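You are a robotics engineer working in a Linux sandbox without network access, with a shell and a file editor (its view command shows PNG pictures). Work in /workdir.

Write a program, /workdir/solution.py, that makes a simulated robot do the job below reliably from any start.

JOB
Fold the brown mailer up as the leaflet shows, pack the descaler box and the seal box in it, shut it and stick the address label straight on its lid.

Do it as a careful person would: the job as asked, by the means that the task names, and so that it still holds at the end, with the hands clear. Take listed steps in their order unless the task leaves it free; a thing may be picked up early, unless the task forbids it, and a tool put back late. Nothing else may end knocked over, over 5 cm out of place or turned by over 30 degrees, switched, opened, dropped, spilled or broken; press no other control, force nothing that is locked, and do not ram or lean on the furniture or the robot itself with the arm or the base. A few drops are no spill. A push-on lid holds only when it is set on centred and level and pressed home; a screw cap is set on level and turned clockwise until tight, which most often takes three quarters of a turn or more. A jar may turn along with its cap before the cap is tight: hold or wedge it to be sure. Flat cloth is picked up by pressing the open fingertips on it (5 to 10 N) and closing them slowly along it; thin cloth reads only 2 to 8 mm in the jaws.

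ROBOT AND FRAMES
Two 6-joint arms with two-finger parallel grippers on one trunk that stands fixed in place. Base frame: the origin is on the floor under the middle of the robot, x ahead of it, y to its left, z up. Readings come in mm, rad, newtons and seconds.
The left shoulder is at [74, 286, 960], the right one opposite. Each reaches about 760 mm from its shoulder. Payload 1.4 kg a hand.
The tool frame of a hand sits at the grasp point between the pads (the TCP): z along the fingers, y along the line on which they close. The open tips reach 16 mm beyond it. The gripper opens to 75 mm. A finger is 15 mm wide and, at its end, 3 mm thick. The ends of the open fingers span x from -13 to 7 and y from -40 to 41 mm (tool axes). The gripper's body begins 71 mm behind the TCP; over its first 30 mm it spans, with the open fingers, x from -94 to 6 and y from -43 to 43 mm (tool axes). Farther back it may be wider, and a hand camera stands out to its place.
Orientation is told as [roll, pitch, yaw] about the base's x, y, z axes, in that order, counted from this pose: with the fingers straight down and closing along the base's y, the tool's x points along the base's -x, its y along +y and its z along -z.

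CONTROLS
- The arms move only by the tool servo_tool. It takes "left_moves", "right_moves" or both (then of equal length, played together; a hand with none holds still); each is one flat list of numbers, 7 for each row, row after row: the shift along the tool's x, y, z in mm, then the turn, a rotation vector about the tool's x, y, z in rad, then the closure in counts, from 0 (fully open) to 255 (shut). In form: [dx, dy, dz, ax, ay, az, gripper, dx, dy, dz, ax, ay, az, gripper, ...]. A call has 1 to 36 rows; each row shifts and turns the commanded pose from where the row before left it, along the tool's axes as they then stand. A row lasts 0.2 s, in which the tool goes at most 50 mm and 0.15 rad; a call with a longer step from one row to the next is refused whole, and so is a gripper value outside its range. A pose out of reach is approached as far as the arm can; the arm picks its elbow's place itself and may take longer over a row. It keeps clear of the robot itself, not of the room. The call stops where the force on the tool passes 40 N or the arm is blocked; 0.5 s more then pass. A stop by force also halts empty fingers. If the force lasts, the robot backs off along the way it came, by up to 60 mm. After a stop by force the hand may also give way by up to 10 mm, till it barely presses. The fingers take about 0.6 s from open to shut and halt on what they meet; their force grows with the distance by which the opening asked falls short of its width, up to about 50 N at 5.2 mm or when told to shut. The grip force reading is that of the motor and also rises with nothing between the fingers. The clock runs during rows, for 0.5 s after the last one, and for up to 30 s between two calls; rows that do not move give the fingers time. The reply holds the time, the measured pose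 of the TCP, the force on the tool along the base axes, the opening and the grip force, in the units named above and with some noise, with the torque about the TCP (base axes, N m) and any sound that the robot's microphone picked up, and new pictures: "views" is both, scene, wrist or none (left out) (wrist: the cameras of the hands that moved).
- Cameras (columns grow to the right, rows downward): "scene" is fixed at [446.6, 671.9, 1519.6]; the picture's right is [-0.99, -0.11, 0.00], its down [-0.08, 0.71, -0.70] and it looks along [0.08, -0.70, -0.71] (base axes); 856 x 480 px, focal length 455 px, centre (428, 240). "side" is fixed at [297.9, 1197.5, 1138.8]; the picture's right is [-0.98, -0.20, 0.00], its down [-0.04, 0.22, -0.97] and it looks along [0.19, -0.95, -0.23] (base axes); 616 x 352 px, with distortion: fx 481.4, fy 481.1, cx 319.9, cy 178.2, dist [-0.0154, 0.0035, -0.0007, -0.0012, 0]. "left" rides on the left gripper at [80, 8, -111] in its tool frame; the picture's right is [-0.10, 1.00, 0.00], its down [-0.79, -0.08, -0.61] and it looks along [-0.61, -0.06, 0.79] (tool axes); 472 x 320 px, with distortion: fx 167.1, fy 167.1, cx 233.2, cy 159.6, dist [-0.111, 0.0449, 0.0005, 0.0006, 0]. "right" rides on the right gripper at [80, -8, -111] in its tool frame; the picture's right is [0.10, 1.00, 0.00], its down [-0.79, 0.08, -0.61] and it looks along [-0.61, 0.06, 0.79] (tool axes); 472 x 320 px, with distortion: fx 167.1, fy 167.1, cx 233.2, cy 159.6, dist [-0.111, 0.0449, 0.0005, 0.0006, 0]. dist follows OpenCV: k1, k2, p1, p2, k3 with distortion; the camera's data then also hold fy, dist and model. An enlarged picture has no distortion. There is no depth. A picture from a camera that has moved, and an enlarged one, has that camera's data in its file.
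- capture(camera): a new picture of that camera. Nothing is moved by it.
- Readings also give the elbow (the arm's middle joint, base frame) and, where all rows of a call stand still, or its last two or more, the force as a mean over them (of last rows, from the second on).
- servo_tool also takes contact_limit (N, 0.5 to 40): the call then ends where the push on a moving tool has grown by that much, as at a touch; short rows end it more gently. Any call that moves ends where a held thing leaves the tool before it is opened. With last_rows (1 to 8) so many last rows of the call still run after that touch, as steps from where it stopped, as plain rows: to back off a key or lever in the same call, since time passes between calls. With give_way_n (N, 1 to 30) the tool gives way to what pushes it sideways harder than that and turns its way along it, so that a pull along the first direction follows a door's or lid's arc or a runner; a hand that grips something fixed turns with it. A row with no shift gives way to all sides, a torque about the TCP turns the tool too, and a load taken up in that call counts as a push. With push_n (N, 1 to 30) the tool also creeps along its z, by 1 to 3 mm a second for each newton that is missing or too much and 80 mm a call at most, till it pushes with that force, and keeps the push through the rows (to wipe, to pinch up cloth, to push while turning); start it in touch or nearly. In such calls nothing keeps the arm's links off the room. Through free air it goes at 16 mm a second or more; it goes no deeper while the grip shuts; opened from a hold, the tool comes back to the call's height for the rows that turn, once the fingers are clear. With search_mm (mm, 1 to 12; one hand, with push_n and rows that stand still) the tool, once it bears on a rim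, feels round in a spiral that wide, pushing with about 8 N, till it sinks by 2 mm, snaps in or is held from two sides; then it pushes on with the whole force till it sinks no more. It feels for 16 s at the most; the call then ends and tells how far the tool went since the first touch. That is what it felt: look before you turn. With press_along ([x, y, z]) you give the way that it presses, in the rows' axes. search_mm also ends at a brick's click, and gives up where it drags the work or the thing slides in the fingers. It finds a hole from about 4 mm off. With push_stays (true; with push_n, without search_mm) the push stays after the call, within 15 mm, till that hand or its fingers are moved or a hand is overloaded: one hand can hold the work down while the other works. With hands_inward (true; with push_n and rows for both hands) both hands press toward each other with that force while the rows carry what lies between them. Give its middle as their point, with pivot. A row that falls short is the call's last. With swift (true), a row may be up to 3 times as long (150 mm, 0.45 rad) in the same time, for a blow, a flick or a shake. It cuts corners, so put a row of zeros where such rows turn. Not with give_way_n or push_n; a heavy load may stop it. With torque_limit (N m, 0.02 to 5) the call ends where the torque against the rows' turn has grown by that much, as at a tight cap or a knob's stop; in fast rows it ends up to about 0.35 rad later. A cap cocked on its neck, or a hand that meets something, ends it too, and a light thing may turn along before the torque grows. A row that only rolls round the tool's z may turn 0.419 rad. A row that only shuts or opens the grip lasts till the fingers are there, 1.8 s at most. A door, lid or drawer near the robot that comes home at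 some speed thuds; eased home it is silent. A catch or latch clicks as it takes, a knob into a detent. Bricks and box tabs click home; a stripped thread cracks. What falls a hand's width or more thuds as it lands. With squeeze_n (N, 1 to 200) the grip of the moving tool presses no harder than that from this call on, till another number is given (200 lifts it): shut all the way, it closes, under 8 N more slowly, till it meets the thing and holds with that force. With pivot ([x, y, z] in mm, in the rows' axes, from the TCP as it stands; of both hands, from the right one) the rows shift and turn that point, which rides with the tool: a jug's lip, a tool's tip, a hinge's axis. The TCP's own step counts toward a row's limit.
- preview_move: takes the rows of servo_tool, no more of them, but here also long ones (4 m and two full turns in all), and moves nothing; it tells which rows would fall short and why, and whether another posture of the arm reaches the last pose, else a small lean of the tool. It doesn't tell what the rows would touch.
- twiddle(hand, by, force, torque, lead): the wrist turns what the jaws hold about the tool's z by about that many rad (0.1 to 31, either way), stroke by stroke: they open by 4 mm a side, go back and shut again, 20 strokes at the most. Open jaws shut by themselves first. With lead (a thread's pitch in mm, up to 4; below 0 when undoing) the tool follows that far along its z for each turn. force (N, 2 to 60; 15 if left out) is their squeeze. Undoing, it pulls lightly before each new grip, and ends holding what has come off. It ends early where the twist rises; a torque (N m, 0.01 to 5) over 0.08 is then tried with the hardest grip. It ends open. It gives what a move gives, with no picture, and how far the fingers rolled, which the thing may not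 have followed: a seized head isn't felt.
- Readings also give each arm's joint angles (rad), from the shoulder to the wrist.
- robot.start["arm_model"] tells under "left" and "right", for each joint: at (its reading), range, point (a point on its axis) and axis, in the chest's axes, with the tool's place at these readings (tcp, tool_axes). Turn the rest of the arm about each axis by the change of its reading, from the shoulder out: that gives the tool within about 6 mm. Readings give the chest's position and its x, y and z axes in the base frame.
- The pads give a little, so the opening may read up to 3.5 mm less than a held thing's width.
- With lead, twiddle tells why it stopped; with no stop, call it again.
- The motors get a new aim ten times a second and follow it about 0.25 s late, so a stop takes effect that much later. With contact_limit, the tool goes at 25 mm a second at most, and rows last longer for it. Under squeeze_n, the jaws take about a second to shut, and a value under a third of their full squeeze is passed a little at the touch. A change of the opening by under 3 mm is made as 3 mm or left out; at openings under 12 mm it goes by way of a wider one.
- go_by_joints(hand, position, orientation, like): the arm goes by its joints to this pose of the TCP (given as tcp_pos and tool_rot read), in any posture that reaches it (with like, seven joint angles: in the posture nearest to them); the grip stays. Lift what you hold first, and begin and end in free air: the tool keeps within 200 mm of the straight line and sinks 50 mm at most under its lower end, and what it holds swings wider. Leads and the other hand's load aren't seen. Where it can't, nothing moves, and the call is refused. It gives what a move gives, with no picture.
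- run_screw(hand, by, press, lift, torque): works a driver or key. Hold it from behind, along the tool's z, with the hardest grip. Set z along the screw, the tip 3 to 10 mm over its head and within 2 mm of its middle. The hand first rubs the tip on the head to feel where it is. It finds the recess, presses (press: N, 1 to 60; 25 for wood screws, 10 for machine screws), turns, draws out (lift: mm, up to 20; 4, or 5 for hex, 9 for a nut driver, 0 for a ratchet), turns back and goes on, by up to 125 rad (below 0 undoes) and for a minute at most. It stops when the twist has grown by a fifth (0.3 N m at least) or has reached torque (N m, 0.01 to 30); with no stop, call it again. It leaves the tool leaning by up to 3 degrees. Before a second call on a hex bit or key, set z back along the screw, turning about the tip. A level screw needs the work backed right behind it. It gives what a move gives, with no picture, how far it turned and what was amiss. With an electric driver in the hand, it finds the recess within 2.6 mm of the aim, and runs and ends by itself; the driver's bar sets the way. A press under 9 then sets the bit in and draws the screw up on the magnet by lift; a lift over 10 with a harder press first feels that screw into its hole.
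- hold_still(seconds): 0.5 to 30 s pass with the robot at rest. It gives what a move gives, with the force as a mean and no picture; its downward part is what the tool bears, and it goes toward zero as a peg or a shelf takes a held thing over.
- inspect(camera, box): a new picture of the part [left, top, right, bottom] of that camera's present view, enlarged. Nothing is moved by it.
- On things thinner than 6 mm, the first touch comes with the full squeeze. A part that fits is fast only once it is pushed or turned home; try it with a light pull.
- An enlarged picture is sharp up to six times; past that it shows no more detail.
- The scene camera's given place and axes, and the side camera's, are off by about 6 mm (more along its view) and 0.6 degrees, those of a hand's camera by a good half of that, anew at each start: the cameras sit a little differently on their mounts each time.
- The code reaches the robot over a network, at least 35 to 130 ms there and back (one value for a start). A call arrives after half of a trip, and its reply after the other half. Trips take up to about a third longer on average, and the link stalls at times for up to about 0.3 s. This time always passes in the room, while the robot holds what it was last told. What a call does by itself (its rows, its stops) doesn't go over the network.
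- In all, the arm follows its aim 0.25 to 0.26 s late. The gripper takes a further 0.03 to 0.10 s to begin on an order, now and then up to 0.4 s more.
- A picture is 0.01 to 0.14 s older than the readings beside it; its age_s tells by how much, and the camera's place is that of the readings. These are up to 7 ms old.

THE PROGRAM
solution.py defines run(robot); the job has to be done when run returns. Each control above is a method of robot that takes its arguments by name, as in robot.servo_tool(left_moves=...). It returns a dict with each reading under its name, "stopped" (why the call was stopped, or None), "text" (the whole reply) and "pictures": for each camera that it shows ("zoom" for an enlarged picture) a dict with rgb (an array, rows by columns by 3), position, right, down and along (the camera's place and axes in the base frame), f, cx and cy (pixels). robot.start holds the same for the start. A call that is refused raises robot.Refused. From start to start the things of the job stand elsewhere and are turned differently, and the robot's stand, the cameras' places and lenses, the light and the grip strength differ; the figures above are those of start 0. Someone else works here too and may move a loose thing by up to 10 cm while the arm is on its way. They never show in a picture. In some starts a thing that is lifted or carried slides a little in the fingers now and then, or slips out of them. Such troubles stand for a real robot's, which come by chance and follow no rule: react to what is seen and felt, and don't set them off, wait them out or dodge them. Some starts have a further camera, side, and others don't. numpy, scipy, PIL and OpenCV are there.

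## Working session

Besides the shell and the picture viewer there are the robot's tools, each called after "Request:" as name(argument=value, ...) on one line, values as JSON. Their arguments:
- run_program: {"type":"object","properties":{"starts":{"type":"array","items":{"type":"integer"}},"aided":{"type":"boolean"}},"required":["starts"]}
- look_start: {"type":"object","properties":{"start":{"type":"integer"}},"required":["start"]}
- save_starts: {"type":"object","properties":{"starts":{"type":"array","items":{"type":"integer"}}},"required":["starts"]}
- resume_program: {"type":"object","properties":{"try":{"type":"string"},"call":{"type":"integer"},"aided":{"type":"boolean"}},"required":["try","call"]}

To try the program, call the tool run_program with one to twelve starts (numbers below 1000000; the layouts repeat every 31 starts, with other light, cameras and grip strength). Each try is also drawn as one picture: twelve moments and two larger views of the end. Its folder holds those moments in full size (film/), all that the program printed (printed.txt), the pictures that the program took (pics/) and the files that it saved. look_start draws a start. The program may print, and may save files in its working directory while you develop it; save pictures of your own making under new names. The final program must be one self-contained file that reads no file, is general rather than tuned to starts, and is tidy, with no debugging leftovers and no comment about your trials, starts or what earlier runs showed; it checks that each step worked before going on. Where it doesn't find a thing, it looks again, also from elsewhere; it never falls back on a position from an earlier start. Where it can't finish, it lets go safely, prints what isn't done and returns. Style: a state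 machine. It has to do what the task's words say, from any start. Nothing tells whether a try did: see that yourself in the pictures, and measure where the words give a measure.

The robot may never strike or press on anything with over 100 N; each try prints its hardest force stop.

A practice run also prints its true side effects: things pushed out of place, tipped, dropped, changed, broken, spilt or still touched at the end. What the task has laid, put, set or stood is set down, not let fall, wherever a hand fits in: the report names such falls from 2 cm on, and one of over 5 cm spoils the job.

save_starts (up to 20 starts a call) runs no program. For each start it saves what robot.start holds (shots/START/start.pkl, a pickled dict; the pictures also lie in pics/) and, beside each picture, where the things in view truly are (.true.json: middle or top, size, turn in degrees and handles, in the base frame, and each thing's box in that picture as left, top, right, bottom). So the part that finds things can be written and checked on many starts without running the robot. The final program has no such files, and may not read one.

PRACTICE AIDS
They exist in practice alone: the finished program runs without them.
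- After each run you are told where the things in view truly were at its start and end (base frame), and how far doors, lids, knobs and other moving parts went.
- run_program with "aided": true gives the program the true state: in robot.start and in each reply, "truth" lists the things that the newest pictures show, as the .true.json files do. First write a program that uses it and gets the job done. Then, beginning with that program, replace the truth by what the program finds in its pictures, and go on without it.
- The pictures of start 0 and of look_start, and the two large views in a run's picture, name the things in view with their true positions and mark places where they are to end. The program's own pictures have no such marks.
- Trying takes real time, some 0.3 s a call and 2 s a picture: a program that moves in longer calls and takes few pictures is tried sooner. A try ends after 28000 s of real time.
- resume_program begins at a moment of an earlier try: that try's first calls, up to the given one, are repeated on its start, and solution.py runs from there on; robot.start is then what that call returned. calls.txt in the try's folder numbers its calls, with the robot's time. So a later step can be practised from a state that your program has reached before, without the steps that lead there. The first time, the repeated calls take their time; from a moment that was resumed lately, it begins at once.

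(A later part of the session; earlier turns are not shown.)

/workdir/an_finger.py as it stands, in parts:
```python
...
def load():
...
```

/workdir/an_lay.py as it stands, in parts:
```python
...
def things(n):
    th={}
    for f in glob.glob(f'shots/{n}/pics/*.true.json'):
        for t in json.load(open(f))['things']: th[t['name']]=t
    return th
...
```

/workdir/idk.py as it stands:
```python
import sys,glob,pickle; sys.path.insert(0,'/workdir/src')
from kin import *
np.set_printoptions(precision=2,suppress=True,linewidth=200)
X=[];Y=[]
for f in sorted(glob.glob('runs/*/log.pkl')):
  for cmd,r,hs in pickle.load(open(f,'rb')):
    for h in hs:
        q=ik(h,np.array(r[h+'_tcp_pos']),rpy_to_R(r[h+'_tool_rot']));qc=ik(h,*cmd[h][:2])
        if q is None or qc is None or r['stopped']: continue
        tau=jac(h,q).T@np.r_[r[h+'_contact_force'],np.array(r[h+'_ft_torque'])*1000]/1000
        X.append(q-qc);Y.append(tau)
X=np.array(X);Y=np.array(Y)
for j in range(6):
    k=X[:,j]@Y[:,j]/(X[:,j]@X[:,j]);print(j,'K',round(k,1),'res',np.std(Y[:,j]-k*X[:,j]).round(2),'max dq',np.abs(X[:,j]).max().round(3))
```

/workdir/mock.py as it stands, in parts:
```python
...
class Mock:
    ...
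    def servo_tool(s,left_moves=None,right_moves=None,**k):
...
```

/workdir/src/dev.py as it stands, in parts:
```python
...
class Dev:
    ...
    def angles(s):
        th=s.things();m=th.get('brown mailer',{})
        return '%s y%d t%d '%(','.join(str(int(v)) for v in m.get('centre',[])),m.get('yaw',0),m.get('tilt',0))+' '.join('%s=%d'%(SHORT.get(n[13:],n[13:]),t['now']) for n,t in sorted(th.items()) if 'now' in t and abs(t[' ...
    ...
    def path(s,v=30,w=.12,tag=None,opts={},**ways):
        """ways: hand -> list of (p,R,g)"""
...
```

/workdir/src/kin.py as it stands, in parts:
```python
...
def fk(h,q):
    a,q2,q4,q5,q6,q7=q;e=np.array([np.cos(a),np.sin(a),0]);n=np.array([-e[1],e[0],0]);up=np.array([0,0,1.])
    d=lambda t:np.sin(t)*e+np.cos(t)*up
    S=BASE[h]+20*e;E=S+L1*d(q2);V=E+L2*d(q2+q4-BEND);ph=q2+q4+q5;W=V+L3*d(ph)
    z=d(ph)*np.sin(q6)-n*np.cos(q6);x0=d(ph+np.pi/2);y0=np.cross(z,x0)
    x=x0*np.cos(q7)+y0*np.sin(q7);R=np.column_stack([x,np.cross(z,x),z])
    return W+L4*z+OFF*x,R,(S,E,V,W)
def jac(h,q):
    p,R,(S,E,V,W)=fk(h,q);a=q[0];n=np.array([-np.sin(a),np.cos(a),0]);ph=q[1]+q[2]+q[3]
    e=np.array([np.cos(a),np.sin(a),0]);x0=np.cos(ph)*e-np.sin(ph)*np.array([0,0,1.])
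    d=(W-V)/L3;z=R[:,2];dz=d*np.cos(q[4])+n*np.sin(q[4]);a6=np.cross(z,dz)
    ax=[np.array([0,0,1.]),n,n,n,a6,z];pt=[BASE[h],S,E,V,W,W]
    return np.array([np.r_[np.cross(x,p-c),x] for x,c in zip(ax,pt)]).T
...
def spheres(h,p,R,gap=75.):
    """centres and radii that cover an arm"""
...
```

View /workdir/pics/m.png

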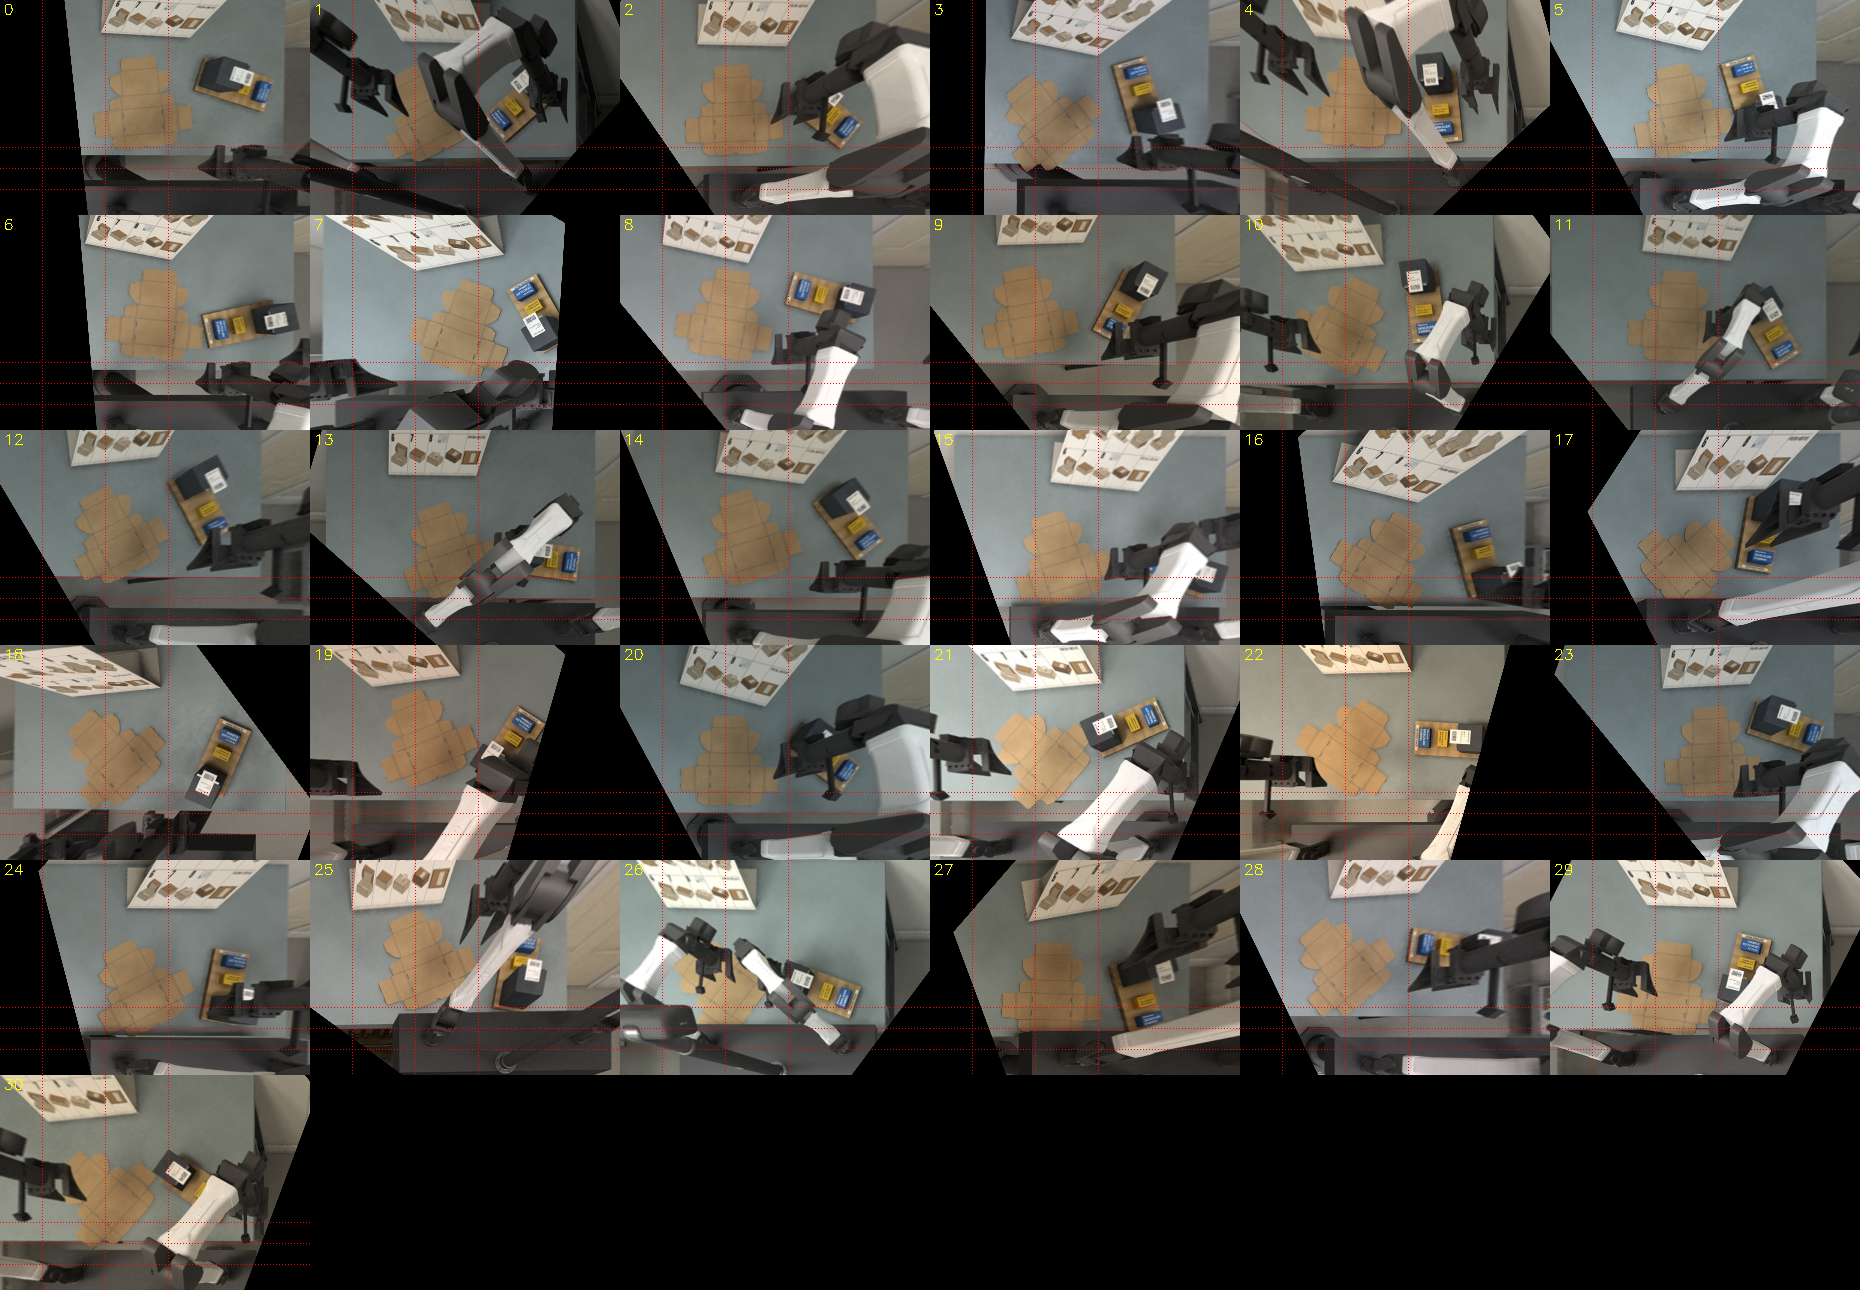

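```bash
cd /workdir
mkdir -p old && mv src/dev.py src/vis.py src/kin.py mock.py an_*.py idk.py old/ && cp old/kin.py old/vis.py /tmp/ && cat > src/geometry.py <<'EOF'
import cv2
import numpy as np
from scipy.ndimage import gaussian_filter1d, map_coordinates
from scipy.optimize import least_squares
from scipy.spatial.transform import Rotation

# ---------------------------------------------------------------- geometry (mm, N; degrees where named so)

TABLE = 740.0
X, Y, Z = np.eye(3)


def vec(*values):
    return np.array(values, float)


def unit(v):
    return np.asarray(v, float) / np.linalg.norm(v)


def rotation(vector):
    return cv2.Rodrigues(np.array(vector, float))[0]


def rotation_vector(matrix):
    return Rotation.from_matrix(matrix).as_rotvec()


def about(axis, degrees):
    return rotation(unit(axis) * np.radians(degrees))


def polar(degrees):
    return np.cos(np.radians(degrees)), np.sin(np.radians(degrees))


def wrap(degrees, period=360.0):
    return (degrees + period / 2) % period - period / 2


def tool_axes(fingers, flat_side):
    """Axes of a hand whose fingers point one way and whose flat (camera) side faces another."""
    z = unit(fingers)
    x = unit(flat_side - z * (z @ flat_side))
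    return np.column_stack([x, np.cross(z, x), z])


class Frame:
    """A place on the table: an origin, turned about the vertical by yaw degrees."""

    def __init__(self, x, y, yaw, z=TABLE):
        self.origin, self.yaw, self.axes = vec(x, y, z), float(yaw), about(Z, yaw)

    def __call__(self, *point):
        return self.origin + np.asarray(point if len(point) == 3 else point[0], float) @ self.axes.T

    def local(self, point):
        return (point - self.origin) @ self.axes

    def moved(self, dx, dy, turn):
        return Frame(self.origin[0] + dx, self.origin[1] + dy, self.yaw + turn, self.origin[2])


class Trouble(Exception):
    """A step did not go as it should."""
EOF
cat > src/arms.py <<'EOF'
from geometry import *

# ---------------------------------------------------------------- the arms

SHOULDER = {"left": vec(60, 300, 960), "right": vec(60, -300, 960)}
UPPER_ARM, FOREARM, WRIST, HAND, HAND_OFFSET, ELBOW_BEND = 264.0, 252.3, 74.0, 166.5, 43.3, 0.2402
JOINT_LOW = vec(-2.583, -1.536, 0.49, -1.536, 0.035, -2.059)
JOINT_HIGH = vec(2.583, 2.059, 3.054, 1.536, 3.107, 2.059)
SERVO_GIVE = 1e-3 / vec(80, 80, 80, 10, 10, 10)  # rad per N mm, seen in the readings
LINK_GIVE = 1e-3 * np.radians([0.05, 0.03, 0.02, 0.55, 0.8, 0.6])  # rad per N mm, not seen in them
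JOINT_PLAY = np.radians([0.12, 0.03, 0, 0, 0.03, 0.05])
OPEN = 75.0
TIP = vec(0, 0, 16)


def arm_points(side, q):
    """Tool position and axes, and the shoulder, elbow and two wrist points, at these joint angles."""
    out = vec(np.cos(q[0]), np.sin(q[0]), 0)
    across = vec(-out[1], out[0], 0)

    def link(angle):
        return np.sin(angle) * out + np.cos(angle) * Z

    pitch = q[1] + q[2] + q[3]
    shoulder = SHOULDER[side] + 20 * out
    elbow = shoulder + UPPER_ARM * link(q[1])
    wrist = elbow + FOREARM * link(q[1] + q[2] - ELBOW_BEND)
    knuckle = wrist + WRIST * link(pitch)
    z = link(pitch) * np.sin(q[4]) - across * np.cos(q[4])
    y0 = link(pitch) * np.cos(q[4]) + across * np.sin(q[4])
    x0 = link(pitch + np.pi / 2)
    x, y = x0 * np.cos(q[5]) + y0 * np.sin(q[5]), y0 * np.cos(q[5]) - x0 * np.sin(q[5])
    return knuckle + HAND * z + HAND_OFFSET * x, np.array([x, y, z]).T, (shoulder, elbow, wrist, knuckle)


def arm_joints(side, position, axes):
    """Joint angles that put the tool there; a pose too far away gives a straight elbow."""
    x, z = axes[:, 0], axes[:, 2]
    knuckle = position - HAND * z - HAND_OFFSET * x - SHOULDER[side]
    heading = np.arctan2(knuckle[1], knuckle[0])
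    out = vec(np.cos(heading), np.sin(heading), 0)
    across = vec(-out[1], out[0], 0)
    pitch = np.arctan2(z @ out, z[2]) % (2 * np.pi)
    swing = np.arccos(np.clip(-z @ across, -1, 1))
    r, h = knuckle @ out - 20 - WRIST * np.sin(pitch), knuckle[2] - WRIST * np.cos(pitch)
    elbow = np.arccos(np.clip((r * r + h * h - UPPER_ARM**2 - FOREARM**2) / (2 * UPPER_ARM * FOREARM), -1, 1))
    lift = np.arctan2(r, h) - np.arctan2(FOREARM * np.sin(elbow), UPPER_ARM + FOREARM * np.cos(elbow))
    x0 = np.cos(pitch) * out - np.sin(pitch) * Z
    y0 = (np.sin(pitch) * out + np.cos(pitch) * Z) * np.cos(swing) + across * np.sin(swing)
    return vec(heading, lift, elbow + ELBOW_BEND, pitch - lift - elbow - ELBOW_BEND, swing, np.arctan2(x @ y0, x @ x0))


def joint_room(q):
    return min((q - JOINT_LOW).min(), (JOINT_HIGH - q).min())


def jacobian(side, q, at):
    """Motion (shift over turn) of a point of the tool for each joint."""
    position, axes, (shoulder, elbow, wrist, knuckle) = arm_points(side, q)
    across = vec(-np.sin(q[0]), np.cos(q[0]), 0)
    spin = np.array([Z, across, across, across, np.cross(knuckle - wrist, across) / WRIST, axes[:, 2]])
    levers = position + axes @ at - np.array([SHOULDER[side], shoulder, elbow, wrist, knuckle, knuckle])
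    return np.vstack([np.cross(spin, levers).T, spin.T])


def sag(side, q):
    """How far the hand's weight bends the wrist."""
    return LINK_GIVE * vec(0, 0, 0, 1, 1, 0) * jacobian(side, q, vec(-30, 0, -120))[2] * -8.8


def arm_spheres(side, q, gap):
    """Rows of x, y, z, radius that cover an arm."""
    position, axes, (shoulder, elbow, wrist, knuckle) = arm_points(side, q)
    back = np.cross(knuckle - wrist, vec(-np.sin(q[0]), np.cos(q[0]), 0)) / WRIST
    rods = [(shoulder, elbow, 42, 7), (elbow, wrist, 40, 8), (wrist, knuckle, 34, 3),
            (knuckle + 25 * back, knuckle + 60 * back, 32, 2), (wrist + 25 * back, wrist + 55 * back, 28, 2)]
    hand = [((-43, 0, -180), (-43, 0, -100), 30, 4), ((0, 0, -118), (70, 0, -118), 12, 4), ((87, 0, -118),) * 2 + (22, 1)]
    hand += [((-82, y, -78), (-8, y, -78), 17, 4) for y in (-28, 0, 28)]
    for s in (-1, 1):
        y = s * gap / 2
        hand += [((-88, y + s * 13, -58), (-6, y + s * 13, -58), 15, 5), ((-50, y + s * 9, -40), (-4, y + s * 9, -36), 12, 3),
                 ((-22, y + s * 6, -16), (-2, y + s * 6, -16), 10, 2), ((-6, y + s * 3, -2), (0, y + s, 10), 8, 2)]
    rods += [(position + axes @ a, position + axes @ b, r, n) for a, b, r, n in hand]
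    return np.vstack([np.c_[np.linspace(a, b, n), np.full(n, r)] for a, b, r, n in rods])


def gap_between(a, b):
    return (np.linalg.norm(a[:, None, :3] - b[None, :, :3], axis=2) - a[:, None, 3] - b[None, :, 3]).min()


def gap_to_trunk(spheres):
    s = spheres[5:]
    return (np.hypot(np.maximum(s[:, 0] - 178, 0), np.maximum(abs(s[:, 2] - 850) - 50, 0)) - s[:, 3]).min()


class Goal:
    """Where a point of the tool is to be, how the tool is turned, its opening, and the force it exerts there."""

    def __init__(self, point, axes, gap=0.0, at=TIP, force=(0, 0, 0)):
        self.point, self.axes, self.gap = np.array(point, float), axes, float(gap)
        self.at, self.force = np.array(at, float), np.array(force, float)

    @property
    def position(self):
        return self.point - self.axes @ self.at

    def but(self, **changes):
        return Goal(**{**vars(self), **changes})

    def shifted(self, shift, **changes):
        return self.but(point=self.point + shift, **changes)

    def held_at(self, at):
        return self.but(point=self.position + self.axes @ at, at=at)

    def turned(self, centre, turn, **changes):
        return self.but(point=centre + turn @ (self.point - centre), axes=turn @ self.axes, **changes)

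    def toward(self, other, t):
        start = self.held_at(other.at)
        return other.but(point=start.point + t * (other.point - start.point), force=start.force + t * (other.force - start.force),
                         axes=start.axes @ rotation(t * rotation_vector(start.axes.T @ other.axes)))


class Arm:
    """One arm: its readings, its present aim, and how its true pose differs from the read one."""

    def __init__(self, side, reply):
        self.side = side
        self.errors = np.zeros(17)  # joint zeros, shift and tilt of the shoulder, shift and turn of the camera
        self.read(reply)
        self.resync()

    def read(self, reply):
        axes = Rotation.from_euler("xyz", reply[self.side + "_tool_rot"]).as_matrix() * [-1, 1, -1]
        self.joints = arm_joints(self.side, vec(*reply[self.side + "_tcp_pos"]), axes)
        self.gap = reply[self.side + "_finger_gap"]

    def resync(self):
        self.aim, self.trim = self.joints.copy(), np.zeros(6)
        self.goal = Goal(*self.pose(), gap=getattr(self, "goal", self).gap, at=np.zeros(3))

    def bent(self, joints):
        strain = self.aim - joints
        return joints + sag(self.side, joints) - strain * LINK_GIVE / SERVO_GIVE - JOINT_PLAY * np.tanh(strain / 0.003)

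    def pose_at(self, bent, errors):
        position, axes, _ = arm_points(self.side, bent + errors[:6])
        tilt, base = rotation([*errors[9:11], 0]), SHOULDER[self.side]
        return base + errors[6:9] + tilt @ (position - base), tilt @ axes

    def pose(self):
        return self.pose_at(self.bent(self.joints), self.errors)

    def point(self, at=TIP):
        position, axes = self.pose()
        return position + axes @ at

    def joints_for(self, goal):
        tilt, base = rotation([*self.errors[9:11], 0]), SHOULDER[self.side]
        q = arm_joints(self.side, base + (goal.position - base - self.errors[6:9]) @ tilt, tilt.T @ goal.axes) - self.errors[:6]
        return q - sag(self.side, q)

    def aim_for(self, goal):
        q = self.joints_for(goal)
        return q + (SERVO_GIVE + LINK_GIVE) * (goal.force @ jacobian(self.side, q, goal.at)[:3]) + self.trim

    def goal_at(self, joints, **rest):
        return Goal(*self.pose_at(joints + sag(self.side, joints), self.errors), at=np.zeros(3), **rest)

    def reaches(self, goal, room=0.05):
        return joint_room(self.joints_for(goal)) > room

    def push(self):
        """The force that the tool exerts, reckoned from how far the joints stay behind their aim."""
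        weight = 1 / vec(1, 1.5, 1.5, 0.25, 0.15, 0.15)
        lever = jacobian(self.side, self.joints, self.goal.at)[:3].T
        return np.linalg.lstsq(lever * weight[:, None], (self.aim - self.joints) / SERVO_GIVE * weight, rcond=None)[0]

    def miss(self, pressed=()):
        """Shift and turn from the true pose to the goal, without the shift along the directions pressed."""
        position, axes = self.pose()
        shift = self.goal.point - position - axes @ self.goal.at
        for direction in pressed:
            shift -= unit(direction) * (shift @ unit(direction))
        return np.r_[shift, rotation_vector(self.goal.axes @ axes.T)]

    def correct(self, pressed=(), gain=1.0):
        change = np.linalg.solve(jacobian(self.side, self.joints, self.goal.at), self.miss(pressed))
        limit = vec(0.04, 0.04, 0.05, 0.15, 0.15, 0.1)
        self.trim = np.clip(self.trim + gain * change, -limit, limit)


class Hands:
    """Moves both arms, in true coordinates."""

    def __init__(self, robot):
        self.robot, self.heard = robot, ""
        self.arms = {side: Arm(side, robot.start) for side in SHOULDER}

    def __getitem__(self, side):
        return self.arms[side]

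    def take(self, reply):
        for arm in self.arms.values():
            arm.read(reply)
        self.heard += reply["text"]
        return reply

    def move(self, speed=150.0, turn=35.0, dwell=0, options=None, **paths):
        """Each hand named goes straight from goal to goal; speed in mm and turn in degrees a second."""
        paths = {side: path if isinstance(path, list) else [path] for side, path in paths.items()}
        steps = {side: [] for side in paths}
        last = {side: self[side].goal for side in paths}
        for k in range(max(map(len, paths.values()))):
            goals = {side: path[min(k, len(path) - 1)] for side, path in paths.items()}
            seconds = 0.01
            for side, goal in goals.items():
                a, b = (arm_points(side, self[side].aim_for(g)) for g in (last[side], goal))
                seconds = max(seconds, np.linalg.norm(a[0] - b[0]) / speed,
                              np.degrees(np.linalg.norm(rotation_vector(a[1].T @ b[1]))) / turn)
            count = int(np.ceil(seconds / 0.2))
            for side, goal in goals.items():
                steps[side] += [last[side].toward(goal, (i + 1) / count) for i in range(count)]
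            last = goals
        self.play({side: goals + goals[-1:] * dwell for side, goals in steps.items()}, options or {})

    def play(self, steps, options):
        rows = []
        aims = {side: self[side].aim for side in steps}
        for goals in (dict(zip(steps, row)) for row in zip(*steps.values())):
            targets = {side: self[side].aim_for(goal) for side, goal in goals.items()}
            legs = {}
            for side in steps:
                if joint_room(targets[side]) < 0:
                    raise Trouble(f"the {side} hand cannot reach {goals[side].point.round()}")
                (p0, r0, _), (p1, r1, _) = arm_points(side, aims[side]), arm_points(side, targets[side])
                legs[side] = (p1 - p0) @ r0, rotation_vector(r0.T @ r1)
            count = int(max(max(np.linalg.norm(shift) / 49, np.linalg.norm(turn) / 0.148) for shift, turn in legs.values())) + 1
            for i in range(count):
                rows.append({side: ([*(shift @ rotation(turn * i / count) / count), *(turn / count),
                                     round(255 * (1 - np.clip(goals[side].gap / OPEN, 0, 1)))],
                                    aims[side] + (targets[side] - aims[side]) * (i + 1) / count, goals[side])
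                             for side, (shift, turn) in legs.items()})
                rows[-1]["whole"] = i == count - 1
            aims = targets
        while rows:
            size = max(i for i, row in enumerate(rows[:36]) if row["whole"]) + 1
            batch, rows = rows[:size], rows[size:]
            moves = {side + "_moves": [float(v) for row in batch for v in row[side][0]] for side in steps}
            reply = self.take(self.robot.servo_tool(views="none", **moves, **options))
            for side in steps:
                _, self[side].aim, self[side].goal = batch[-1][side]
            short = [key for key in reply if "out of reach" in key]
            if reply["stopped"] or short:
                for side in steps:
                    self[side].resync()
                raise Trouble(f"a move was cut short: {reply['stopped'] or reply[short[0]]}")

    def swing(self, **goals):
        """Through free air, by way of the joints."""
        paths = {}
        for side, goal in goals.items():
            arm = self[side]
            arm.trim = np.zeros(6)
            start, end = arm.joints_for(arm.goal), arm.joints_for(goal)
            paths[side] = [arm.goal_at(start + (end - start) * t, gap=goal.gap) for t in (0.2, 0.4, 0.6, 0.8)] + [goal]
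        self.move(speed=240, turn=42, **paths)

    def settle(self, side, pressed=(), within=0.7, tries=4):
        """Corrects the aim until the hand is at its goal, other than along the directions it presses."""
        arm = self[side]
        for _ in range(tries):
            miss = arm.miss(pressed)
            if np.linalg.norm(miss[:3]) < within and np.linalg.norm(miss[3:]) < 0.02:
                break
            arm.correct(pressed)
            self.move(dwell=1, **{side: arm.goal})

    def track(self, side, goals, pressed=(), speed=60.0):
        """Follows the goals one by one, correcting the aim on the way."""
        for goal in goals:
            self.move(speed=speed, **{side: goal})
            self[side].correct(pressed(goal) if callable(pressed) else pressed, gain=0.6)

    def wait(self, seconds=0.5):
        self.take(self.robot.hold_still(seconds=seconds))
EOF
python3 - <<'EOF'
import sys;sys.path[:0]=['/workdir/src','/workdir/old']
from arms import *
import kin,time
rng=np.random.default_rng(0)
for i in range(3):
    q=rng.uniform([-1,0,1,0,.5,-1.5],[1,1,2,1,2.5,1.5]);p,R,_=arm_points('left',q);p2,R2,_=kin.fk('left',q)
    print(abs(p-p2).max(),abs(R-R2).max(),abs(arm_joints('left',p,R)-q).max(),abs(jacobian('left',q,np.zeros(3))-kin.jac('left',q)).max(),abs(arm_spheres('left',q,30)-kin.spheres('left',p,R,30)).max())
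t=time.time();[sag('left',q) for i in range(1000)];print(time.time()-t)
EOF
```

```text
0.0 1.1102230246251565e-16 1.7763568394002505e-15 5.684341886080802e-14 2.2737367544323206e-13
5.684341886080802e-14 3.3306690738754696e-16 2.220446049250313e-16 5.684341886080802e-14 4.547473508864641e-13
0.0 1.1102230246251565e-16 3.3306690738754696e-16 1.1368683772161603e-13 1.1368683772161603e-13
0.07918930053710938
```

```bash
cd /workdir && cat > src/mailer.py <<'EOF'
from geometry import *

# ---------------------------------------------------------------- the mailer
# Its own axes: u to its right, v toward its lid, from the middle of its floor.

CARD = 3.0
WALL = 63.0
HALF_DEPTH, HALF_WIDTH, EAR_HINGE, WING_HINGE = 61.5, 98.3, 94.8, 87.0
LID_HINGE, FLAP_HINGE, FLAP_EDGE, SIDE_EDGE = 124.4, 244.6, 303.0, 230.3
SIGN = {"left": -1, "right": 1}


def symmetric(half):
    return half + [(-u, v) for u, v in half[::-1]]


def panel_table():
    """name: (parent, a point of the hinge, the way in which the panel lies from it, corners)"""
    ear = [(EAR_HINGE, 64.5), (149, 64.5), (153, 68.5), (153, 106), (129, 120), (EAR_HINGE, 122)]
    wing = [(WING_HINGE, 128), (100, 131), (115, 140), (130, 158), (142, 178), (142, 220), (WING_HINGE, 238)]
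    panels = {
        "floor": (None, (0, 0), Y, symmetric([(HALF_WIDTH, -HALF_DEPTH), (HALF_WIDTH, HALF_DEPTH)])),
        "front": ("floor", (0, -HALF_DEPTH), -Y, symmetric([(95, -LID_HINGE), (95, -HALF_DEPTH)])),
        "back": ("floor", (0, HALF_DEPTH), Y, symmetric([(95, HALF_DEPTH), (95, LID_HINGE)])),
        "lid": ("back", (0, LID_HINGE), Y, symmetric([(88, LID_HINGE), (88, FLAP_HINGE)])),
        "flap": ("lid", (0, FLAP_HINGE), Y, symmetric([(83, FLAP_HINGE), (83, 283), (77, 297), (63, FLAP_EDGE)])),
    }
    for side, s in SIGN.items():
        for name, parent, hinge, corners in (
                ("front ear", "front", EAR_HINGE, [(u, -v) for u, v in ear[::-1]]),
                ("back ear", "back", EAR_HINGE, ear),
                ("wing", "lid", WING_HINGE, wing),
                ("outer", "floor", HALF_WIDTH, [(HALF_WIDTH, -63), (161.4, -63), (161.4, 63), (HALF_WIDTH, 63)]),
                ("rim", f"{side} outer", 161.4, [(161.4, -59), (168.2, -59), (168.2, 59), (161.4, 59)]),
                ("inner", f"{side} rim", 168.2, [(168.2, -59), (230, -56), (230, 56), (168.2, 59)])):
            panels[f"{side} {name}"] = parent, (s * hinge, 0), s * X, [(s * u, v) for u, v in corners[::s]]
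    return panels


PANELS = panel_table()


def panel_poses(angles):
    """For each panel the turn and shift that take its points from the flat blank to the folded mailer."""
    poses = {}
    for name, (parent, hinge, outward, _) in PANELS.items():
        turn, shift = poses.get(parent, (np.eye(3), np.zeros(3)))
        fold, pivot = about(np.cross(outward, Z), angles.get(name, 0.0)), vec(*hinge, CARD / 2)
        poses[name] = turn @ fold, shift + turn @ (pivot - fold @ pivot)
    return poses


def blank_outline(step=3.0):
    """Points on the flat blank's upper edge, and the way along the edge (card on the left) at each."""
    lines = [[(11, -124.4), (95, -124.4)], [(95, -122), (129, -120), (153, -106), (153, -68.5)],
             [(168.2, -59), (230, -56), (230, -48)], [(230, -17), (230, 17)], [(230, 48), (230, 56), (168.2, 59)],
             [(153, 68.5), (153, 106), (129, 120), (105, 121.4)], [(115, 140), (130, 158), (142, 178), (142, 220), (90, 237)],
             [(83, 247), (83, 283), (77, 297), (63, 303), (0, 303)]]
    points, ways = [], []
    for line in lines + [[(-u, v) for u, v in line[::-1]] for line in lines]:
        for a, b in zip(line, line[1:]):
            a, b = vec(*a, CARD), vec(*b, CARD)
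            count = max(1, int(np.linalg.norm(b - a) / step))
            points += [a + (b - a) * (i + 0.5) / count for i in range(count)]
            ways += [unit(b - a)] * count
    return np.array(points), np.array(ways)
EOF
cat > src/cameras.py <<'EOF'
from arms import *
from mailer import *

# ---------------------------------------------------------------- cameras


class Camera:
    """A picture and the place from which it was taken."""

    def __init__(self, picture):
        self.image = picture["rgb"].astype(np.float32)
        self.position = vec(*picture["position"])
        u, _, vt = np.linalg.svd(np.array([picture["right"], picture["down"], picture["along"]], float).T)
        self.axes = u @ vt
        self.focal = vec(picture["f"], picture.get("fy", picture["f"]))
        self.centre = vec(picture["cx"], picture["cy"]) - 0.5
        self.lens = np.zeros(5) if picture.get("dist") is None else vec(*picture["dist"])

    def placed(self, position, axes):
        other = object.__new__(Camera)
        vars(other).update(vars(self), position=position, axes=axes)
        return other

    def moved(self, change, pivot):
        turn = rotation(change[3:])
        return self.placed(pivot + turn @ (self.position - pivot) + change[:3], turn @ self.axes)

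    def project(self, points):
        local = (points - self.position) @ self.axes
        depth = np.maximum(local[..., 2], 1e-3)
        x, y = local[..., 0] / depth, local[..., 1] / depth
        k1, k2, p1, p2, _ = self.lens
        r = np.minimum(x * x + y * y, 9)
        k = 1 + k1 * r + k2 * r * r
        return np.stack([x * k + 2 * p1 * x * y + p2 * (r + 2 * x * x),
                         y * k + p1 * (r + 2 * y * y) + 2 * p2 * x * y], -1) * self.focal + self.centre

    def shows(self, pixels, border=3):
        return ((pixels > border) & (pixels < vec(*self.image.shape[1::-1]) - 1 - border)).all(-1)

    def normals(self, points, ways):
        """Pixels of edge points, and the picture's direction to the right of the way along the edge."""
        pixels = self.project(points)
        normals = (self.project(points + 0.1 * ways) - pixels)[:, ::-1] * [-1, 1]
        return pixels, normals / (np.linalg.norm(normals, axis=1, keepdims=True) + 1e-9)

    def warmth(self):
        return self.image[..., 0] - self.image[..., 2]

    def card(self):
        """How much each pixel looks like brown card: about 1 on card, 0 on the table and on dark things."""
        red, green, blue = cv2.GaussianBlur(self.image, (0, 0), 1).transpose(2, 0, 1)
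        return np.clip(((red - blue) / (red + green + blue + 30) - 0.08) / 0.06, 0, 1)

    def dark(self, grow=3):
        value = cv2.GaussianBlur(self.image.max(2), (0, 0), 1)
        return cv2.dilate(np.uint8(value < 0.42 * np.percentile(value, 85)), np.ones((2 * grow + 1,) * 2)) > 0


def sample(image, pixels):
    return map_coordinates(image, [pixels[..., 1], pixels[..., 0]], order=1, mode="nearest")


def find_edges(image, pixels, normals, reach):
    """Along each normal, the place where the image falls most steeply, and how steeply."""
    steps = np.arange(-reach - 2, reach + 2.01, 0.5)
    line = pixels[:, None] + steps[:, None] * normals[:, None]
    beside = (normals[:, ::-1] * [1, -1])[:, None]
    fall = -2 * gaussian_filter1d(sum(sample(image, line + k * beside) for k in (-1, 0, 1)) / 3, 1.6, axis=1, order=1)
    best, rows = 4 + np.argmax(fall[:, 4:-4], 1), np.arange(len(pixels))
    a, b, c = (fall[rows, best + k] for k in (-1, 0, 1))
    offsets = steps[best] + 0.5 * np.clip(0.5 * (a - c) / np.minimum(a - 2 * b + c, -1e-6), -1, 1)
    return pixels + offsets[:, None] * normals, b


def fit_camera(camera, image, points, ways, pivot, spread, reaches, hidden):
    """The change of the camera's pose that lays known edges on those in the image, its covariance, and the share found."""
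    change = np.zeros(6)
    for reach in reaches:
        pixels, normals = camera.moved(change, pivot).normals(points, ways)
        seen = camera.shows(pixels) & (sample(hidden, pixels) == 0)
        if seen.sum() < 40:
            return None
        edges, fall = find_edges(image, pixels[seen], normals[seen], reach)
        clear = fall > 0.3 * np.percentile(fall, 75)
        used, edges, normals = points[seen][clear], edges[clear], normals[seen][clear]

        def misfit(x):
            return np.r_[((camera.moved(x, pivot).project(used) - edges) * normals).sum(1), 0.3 * x / spread]

        fit = least_squares(misfit, change, loss="cauchy", f_scale=max(0.3, reach / 6), x_scale=spread)
        change = fit.x
    return change, 0.25 * np.linalg.inv(fit.jac.T @ fit.jac), (abs(fit.fun[:-6]) < 0.6).sum() / seen.sum()


def on_table(camera, image, left, far, size, step, height=TABLE):
    """The image as seen from above: rows run toward the robot from x = far, columns to its right from y = left."""
    rows, columns = np.mgrid[:size[0], :size[1]]
    pixels = camera.project(np.stack([far - rows * step, left - columns * step, np.full(size, height)], -1)).astype(np.float32)
    return cv2.remap(image, pixels[..., 0], pixels[..., 1], cv2.INTER_LINEAR)


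def find_blank(camera):
    """Where the flat blank lies, and how well its shape matches (about 1 at best)."""
    step, left, far, half = 5.0, 1050.0, 1150.0, 66
    card = on_table(camera, camera.card(), left, far, (280, 340), step)
    best = (-1, None)
    for yaw in range(-180, 180, 3):
        shape = np.zeros((2 * half + 1,) * 2, np.float32)
        for *_, corners in PANELS.values():
            flat = np.array(corners) @ about(Z, yaw)[:2, :2].T
            cv2.fillPoly(shape, [np.int32(np.round(half - flat[:, ::-1] / step))], 1)
        ring = cv2.dilate(shape, np.ones((9, 9))) - shape
        _, score, _, (column, row) = cv2.minMaxLoc(cv2.matchTemplate(card, shape / shape.sum() - ring / ring.sum(), cv2.TM_CCORR))
        if score > best[0]:
            best = score, Frame(far - (row + half) * step, left - (column + half) * step, yaw)
    score, place = best
    points, ways = blank_outline()
    for reach in (5, 3, 2):
        pixels, normals = camera.normals(place(points), ways @ place.axes.T)
        edges, fall = find_edges(camera.warmth(), pixels, normals, reach)
        clear = camera.shows(pixels) & (fall > 0.3 * np.percentile(fall, 75))
        place = place.moved(*least_squares(lambda x: ((camera.project(place.moved(*x)(points)) - edges) * normals).sum(1)[clear],
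                                           np.zeros(3), loss="soft_l1").x)
    return place, score


# ---------------------------------------------------------------- calibration against the flat blank

CAMERA_PLACE = {"left": vec(80.3, 7.8, -111.6), "right": vec(80.3, -7.8, -110.5)}
CAMERA_AXES = {side: np.array([[0.0973 * s, 0.9953, 0], [-0.7871, 0.0769 * s, -0.6121], [-0.6092, 0.0596 * s, 0.7908]]).T
               for side, s in SIGN.items()}
FINGER_INSIDE = [(3, 37.5, 14.5), (-4, 37.5, 15.1), (-13, 37.5, 7.1), (-22, 37.5, -5.2), (-33, 37.5, -23.2), (-44, 37.5, -39.6)]
FINGER_OUTSIDE = [(7, 54.0, -38), (7, 48.4, -25), (7, 43.4, -12), (7, 41.9, -3), (7, 40.5, 5), (7, 38.8, 13)]
ERROR_SPREAD = vec(0.025, 0.015, 0.015, 0.04, 0.04, 0.04, 14, 10, 3, 0.008, 0.008, 0.6, 0.6, 0.8, 0.004, 0.004, 0.004)


def in_hand(camera, side, mount):
    """A hand's camera in the axes of its tool."""
    return camera.placed(CAMERA_PLACE[side], CAMERA_AXES[side]).moved(mount, TIP)


def joints_of_picture(arm, camera):
    axes = camera.axes @ CAMERA_AXES[arm.side].T
    return arm.bent(arm_joints(arm.side, camera.position - axes @ CAMERA_PLACE[arm.side], axes))


def true_camera(arm, camera, joints, errors):
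    position, axes = arm.pose_at(joints, errors)
    local = in_hand(camera, arm.side, errors[11:])
    return camera.placed(position + axes @ local.position, axes @ local.axes)


def hand_mask(camera, gap):
    """The pixels that a hand hides from its own camera, which is given in the tool's axes."""
    mask = np.zeros(camera.image.shape[:2], np.uint8)
    parts = [[(x, y, z) for x in (-94, 8) for y in (-46, 46) for z in (-101, -62)],
             [(x, y, z) for x in (-72, -14) for y in (-30, 30) for z in (-135, -100)]]
    for s in (-1, 1):
        parts.append([(x, s * (gap / 2 + y), z) for x, z, thick in ((7, 16, 3), (-7, 16, 3), (7, -55, 27), (-60, -40, 20), (7, -75, 27))
                      for y in (0, thick)])
    for part in parts:
        cv2.fillConvexPoly(mask, cv2.convexHull(np.int32(camera.project(np.array(part, float)).round())), 1)
    return cv2.dilate(mask, np.ones((7, 7)))


def fit_mount(side, camera):
    """How the camera sits on its hand, from the outline of the open fingers."""
    points, ways = [], []
    for line in map(np.array, (FINGER_INSIDE, FINGER_OUTSIDE)):
        for outline in (line[::-1], line * [1, -1, 1]):
            for a, b in zip(outline, outline[1:]):
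                points += [a + (b - a) * t for t in (0.125, 0.375, 0.625, 0.875)]
                ways += [unit(b - a)] * 4
    fit = fit_camera(in_hand(camera, side, np.zeros(6)), -camera.image.mean(2), np.array(points), -np.array(ways), TIP,
                     vec(3, 3, 4, 0.006, 0.006, 0.006), (9, 6, 4, 2, 2), np.zeros(camera.image.shape[:2], np.uint8))
    return fit[0] if fit and fit[2] > 0.7 else None


def locate_camera(camera, place, hidden, pivot):
    """Where a hand's camera truly is, from the flat blank in its picture: that pose and its covariance."""
    points, ways = blank_outline()
    points, ways = place(points), ways @ place.axes.T
    card, hidden = cv2.GaussianBlur(camera.card(), (0, 0), 2), np.uint8(hidden | camera.dark())
    best = (-np.inf, None)
    for pan in np.radians(np.arange(-9, 9.1, 1.5)):
        for tilt in np.radians(np.arange(-9, 9.1, 1.5)):
            trial = camera.placed(camera.position, camera.axes @ rotation([tilt, pan, 0]))
            pixels, normals = trial.normals(points, ways)
            seen = camera.shows(pixels) & (sample(hidden, pixels) == 0)
            score = (sample(card, pixels - 5 * normals) - sample(card, pixels + 5 * normals))[seen].sum()
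            best = max(best, (score, trial), key=lambda pair: pair[0])
    fit = fit_camera(best[1], camera.warmth(), points, ways, pivot, vec(10, 10, 10, 0.05, 0.05, 0.05), (12, 8, 5, 3, 2), hidden)
    return (best[1].moved(fit[0], pivot), fit[1]) if fit and fit[2] > 0.6 else None


def fit_arm(arm, sightings, mount):
    """The errors of an arm that explain where its camera truly was; returns the misses in mm."""
    expected = np.r_[np.zeros(11), mount]
    slack = np.diag(vec(0.5, 0.5, 0.5, 0.002, 0.002, 0.002) ** 2)

    def misses(errors):
        for joints, pivot, seen, covariance in sightings:
            model = true_camera(arm, seen, joints, errors)
            turn = model.axes @ seen.axes.T
            yield np.r_[model.position + turn @ (pivot - seen.position) - pivot, rotation_vector(turn)], covariance

    def misfit(errors):
        return np.concatenate([np.linalg.solve(np.linalg.cholesky(covariance + slack), miss) for miss, covariance in misses(errors)]
                              + [(errors - expected) / ERROR_SPREAD])

    arm.errors = least_squares(misfit, np.r_[arm.errors[:11], mount], x_scale=ERROR_SPREAD, loss="soft_l1", f_scale=2.5).x
    return np.array([np.linalg.norm(miss[:3]) for miss, _ in misses(arm.errors)])
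EOF
cat > t_vis.py <<'EOF'
import sys,pickle,json,time;sys.path[:0]=['/workdir/src']
from cameras import *
np.set_printoptions(precision=2,suppress=True,linewidth=200)
tp=json.load(open('truepose.json'))
if sys.argv[1]=='scene':
  for n in range(40):
    c=Camera(pickle.load(open(f'shots/{n}/start.pkl','rb'))['pictures']['scene']);t=time.time();pl,sc=find_blank(c);x,y,a=tp[str(n)]
    ch=(c.image[...,0]-c.image[...,2])/(c.image.sum(2)+30);F=Frame(x,y,np.degrees(a));g=np.array([(u,v,0) for u in range(-80,81,20) for v in range(-100,280,20)])
    print(n,'%.2f'%sc,pl.origin[:2]-[x,y],'%.1f'%wrap(pl.yaw-np.degrees(a)),'%.1fs'%(time.time()-t),'card',np.percentile(sample(ch,c.project(F(g))),[50,75]),'table %.3f'%np.median(sample(ch,c.project(np.array([(xx,yy,740.) for xx in range(320,700,20) for yy in range(520,700,20)])))))
else:
  for st in('0','24','13'):
    shots=pickle.load(open(f'runs/019_start{st}/shots.pkl','rb'));pl,sc=find_blank(Camera(shots[0][1]));x,y,a=tp[st];print(st,sc,pl.origin[:2]-[x,y],pl.yaw-np.degrees(a))
    for h in SIGN:
        S=[s for s in shots if s[0]==h and s[2][h+'_finger_gap']>70];arm=Arm(h,S[0][2]);L=[]
        c=Camera(S[0][1]);c.image=np.percentile([s[1]['rgb'] for s in S],75,axis=0);mount=fit_mount(h,c);print(mount*[1,1,1,57,57,57])
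        for s in S:
            arm.read(s[2]);arm.aim=arm_joints(h,*s[3][:2]);c=Camera(s[1]);q=joints_of_picture(arm,c);piv=arm.point();t=time.time()
            f=locate_camera(true_camera(arm,c,q,arm.errors),pl,hand_mask(in_hand(c,h,mount),75),piv)
            if f is None: print('none');continue
            L.append((q,piv,*f))
        t2=time.time();print(fit_arm(arm,L,mount),t2-t,time.time()-t2);print(arm.errors*np.r_[[57.3]*6,1,1,1,57,57,1,1,1,57,57,57])
EOF
python3 t_vis.py scene; python3 t_vis.py hand
```

```text
Traceback (most recent call last):
  File "/workdir/t_vis.py", line 7, in <module>
    c=Camera(pickle.load(open(f'shots/{n}/start.pkl','rb'))['pictures']['scene']);t=time.time();pl,sc=find_blank(c);x,y,a=tp[str(n)]
                                                                                                                          ~~^^^^^^^^
TypeError: list indices must be integers or slices, not str
Traceback (most recent call last):
  File "/workdir/t_vis.py", line 12, in <module>
    shots=pickle.load(open(f'runs/019_start{st}/shots.pkl','rb'));pl,sc=find_blank(Camera(shots[0][1]));x,y,a=tp[st];print(st,sc,pl.origin[:2]-[x,y],pl.yaw-np.degrees(a))
                                                                                                              ~~^^^^
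TypeError: list indices must be integers or slices, not str
```

```bash
cd /workdir && sed -i 's/tp\[str(n)\]/tp[n]/; s/tp\[st\]/tp[int(st)]/' t_vis.py && python3 t_vis.py scene; python3 t_vis.py hand
```

```text
0 0.92 [2.63 7.37] -0.3 0.2s card [0.15 0.16] table -0.012
1 0.60 [-12.02 -18.08] 1.2 0.2s card [0.14 0.15] table -0.021
2 0.93 [ 0.96 -7.08] 0.4 0.2s card [0.17 0.17] table 0.005
3 0.78 [  8.38 -15.41] -0.4 0.2s card [0.13 0.13] table -0.031
4 0.82 [-10.03 -20.91] 0.2 0.2s card [0.17 0.17] table 0.004
5 0.64 [-12.44  -2.39] -0.4 0.2s card [0.12 0.13] table -0.038
6 0.89 [2.63 4.62] -0.2 0.2s card [0.15 0.15] table -0.014
7 0.77 [ 2.83 -1.5 ] -0.1 0.2s card [0.13 0.13] table -0.032
8 0.89 [ 0.09 -3.9 ] 0.5 0.2s card [0.15 0.15] table -0.013
9 0.90 [-18.62  17.09] -0.4 0.2s card [0.18 0.18] table 0.011
10 0.87 [-11.4    2.25] 0.5 0.2s card [0.17 0.17] table 0.006
11 0.83 [7.82 0.08] 0.2 0.2s card [0.14 0.15] table -0.024
12 0.87 [-7.5   5.51] -0.3 0.2s card [0.14 0.15] table -0.026
13 0.77 [-8.49 -6.13] -0.5 0.2s card [0.15 0.16] table -0.013
14 0.91 [-7.61 -8.04] -0.4 0.2s card [0.15 0.16] table -0.013
15 0.89 [-0.5  -1.01] -0.2 0.2s card [0.14 0.15] table -0.015
16 0.92 [0.42 1.42] -0.2 0.2s card [0.15 0.15] table -0.020
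17 0.71 [  1.49 -13.65] 0.2 0.2s card [0.13 0.14] table -0.035
18 0.94 [ 6.34 -1.2 ] -0.8 0.2s card [0.16 0.17] table -0.003
19 0.95 [ 1.25 -6.09] -0.2 0.2s card [0.19 0.19] table 0.022
20 0.68 [-6.52  6.27] -0.1 0.2s card [0.13 0.13] table -0.041
21 0.92 [-0.35 -0.17] -0.3 0.2s card [0.15 0.15] table -0.003
22 0.92 [ 2.84 -4.3 ] 0.1 0.2s card [0.21 0.21] table 0.047
23 0.65 [-1.87  0.16] -0.1 0.2s card [0.13 0.13] table -0.039
24 0.93 [ 4.39 -3.34] -0.4 0.2s card [0.16 0.16] table -0.008
25 0.93 [19.63 -0.54] 0.9 0.2s card [0.17 0.17] table 0.003
26 0.54 [25.76 -4.37] -0.3 0.2s card [0.14 0.14] table 0.000
27 0.93 [  2.38 -11.76] -0.3 0.2s card [0.19 0.19] table 0.026
28 0.92 [-1.55  1.68] -0.1 0.2s card [0.15 0.15] table -0.017
29 0.87 [-9.95 20.49] 0.3 0.2s card [0.16 0.16] table 0.001
30 0.88 [2.17 6.71] -0.3 0.2s card [0.18 0.19] table 0.031
31 0.92 [-9.24 -7.67] 0.1 0.2s card [0.14 0.15] table -0.025
32 0.91 [ 1.77 14.5 ] 0.3 0.2s card [0.16 0.16] table -0.010
33 0.89 [29.37 16.89] 0.2 0.2s card [0.19 0.19] table 0.026
34 0.66 [-10.44  -4.93] -0.7 0.2s card [0.12 0.13] table -0.043
35 0.91 [ 7.39 -5.21] -0.1 0.2s card [0.15 0.15] table -0.012
36 0.92 [5.95 5.06] -0.2 0.2s card [0.18 0.19] table 0.020
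37 0.92 [-25.95 -15.8 ] -0.1 0.2s card [0.18 0.18] table 0.011
38 0.89 [-0.82  7.64] 0.6 0.2s card [0.15 0.15] table -0.023
39 0.89 [-8.72  8.84] -0.0 0.2s card [0.15 0.16] table -0.014
0 0.937393069267273 [2.65 7.39] -0.28637016684889716
[-2.14 -2.21 -4.33 -0.03 -0.43  0.08]
[0.56 0.83 1.61 0.76 0.4  0.97 0.96 0.69 1.79 0.98 0.74 1.12 0.46 0.44 1.62 1.97] 0.06541252136230469 0.3256804943084717
[-0.55  0.9   0.29 -1.96  0.86 -1.32 -3.66  8.33  0.97 -0.02 -0.96 -1.46 -2.2  -4.96 -0.   -0.31  0.06]
[ 0.26  0.32  2.24 -0.03 -0.03  0.06]
[0.53 0.85 2.04 0.45 0.79 2.22 0.57 1.97 0.89 1.7  0.9  1.34 1.81 0.69 2.39 0.83] 0.08524894714355469 0.4887068271636963
[-0.14  1.59 -0.22  2.28 -0.86 -1.81 10.51  9.24  0.68  0.17 -0.83  0.56  0.37  1.81 -0.31 -0.16  0.03]
24 0.7764028310775757 [ 4.03 -3.71] -0.2830472115613176
[ 3.29  2.5  -1.74 -0.11 -0.25  0.22]
[1.26 1.91 1.27 1.33 1.27 0.64 0.87 0.94 0.94 0.41 1.01 2.53 0.88 0.59 1.09 1.09] 0.06452775001525879 0.45104098320007324
[-1.25  0.45  0.82  1.02  2.26 -2.01 13.65 -2.61 -2.11  0.3  -1.29  4.03  2.76 -2.43 -0.13 -0.14  0.18]
[-3.25 -3.32 -5.96  0.36 -0.4  -0.11]
[2.36 1.31 0.31 0.76 0.67 2.33 0.4  0.55 0.89 0.52 0.65 0.89 0.43 0.8  1.73 0.68] 0.06189370155334473 0.36092638969421387
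[-0.44  1.19 -0.03 -0.43  0.63 -2.57  1.07 -2.33  0.42 -0.06 -1.12 -2.38 -3.45 -5.01  0.39 -0.38 -0.13]
13 0.7483105659484863 [-8.26 -2.85] -0.6541374307999064
[-1.29  0.23  1.7  -0.29 -0.29  0.47]
[1.19 1.24 0.97 1.03 0.94 0.79 1.03 1.44 1.37 1.1  1.9  0.45 0.49 1.11 1.04 1.54] 0.06365156173706055 0.409041166305542
[ -0.75   0.36   0.29  -3.53   0.46   0.19 -20.57   0.74   0.35   0.22  -0.64  -0.27   0.67   0.16  -0.38  -0.33   0.43]
[-1.01 -3.82 -2.41 -0.07  0.   -0.24]
[2.98 0.91 1.18 0.77 0.62 1.62 2.16 0.47 1.17 2.02 0.87 1.5  1.9  0.75 0.85 1.6 ] 0.06242036819458008 0.3548283576965332
[ -0.28   0.57   0.09  -0.86  -1.11   2.48 -16.78  -1.48   0.03  -0.07  -0.65   0.    -3.74  -2.06  -0.11   0.08  -0.24]
```

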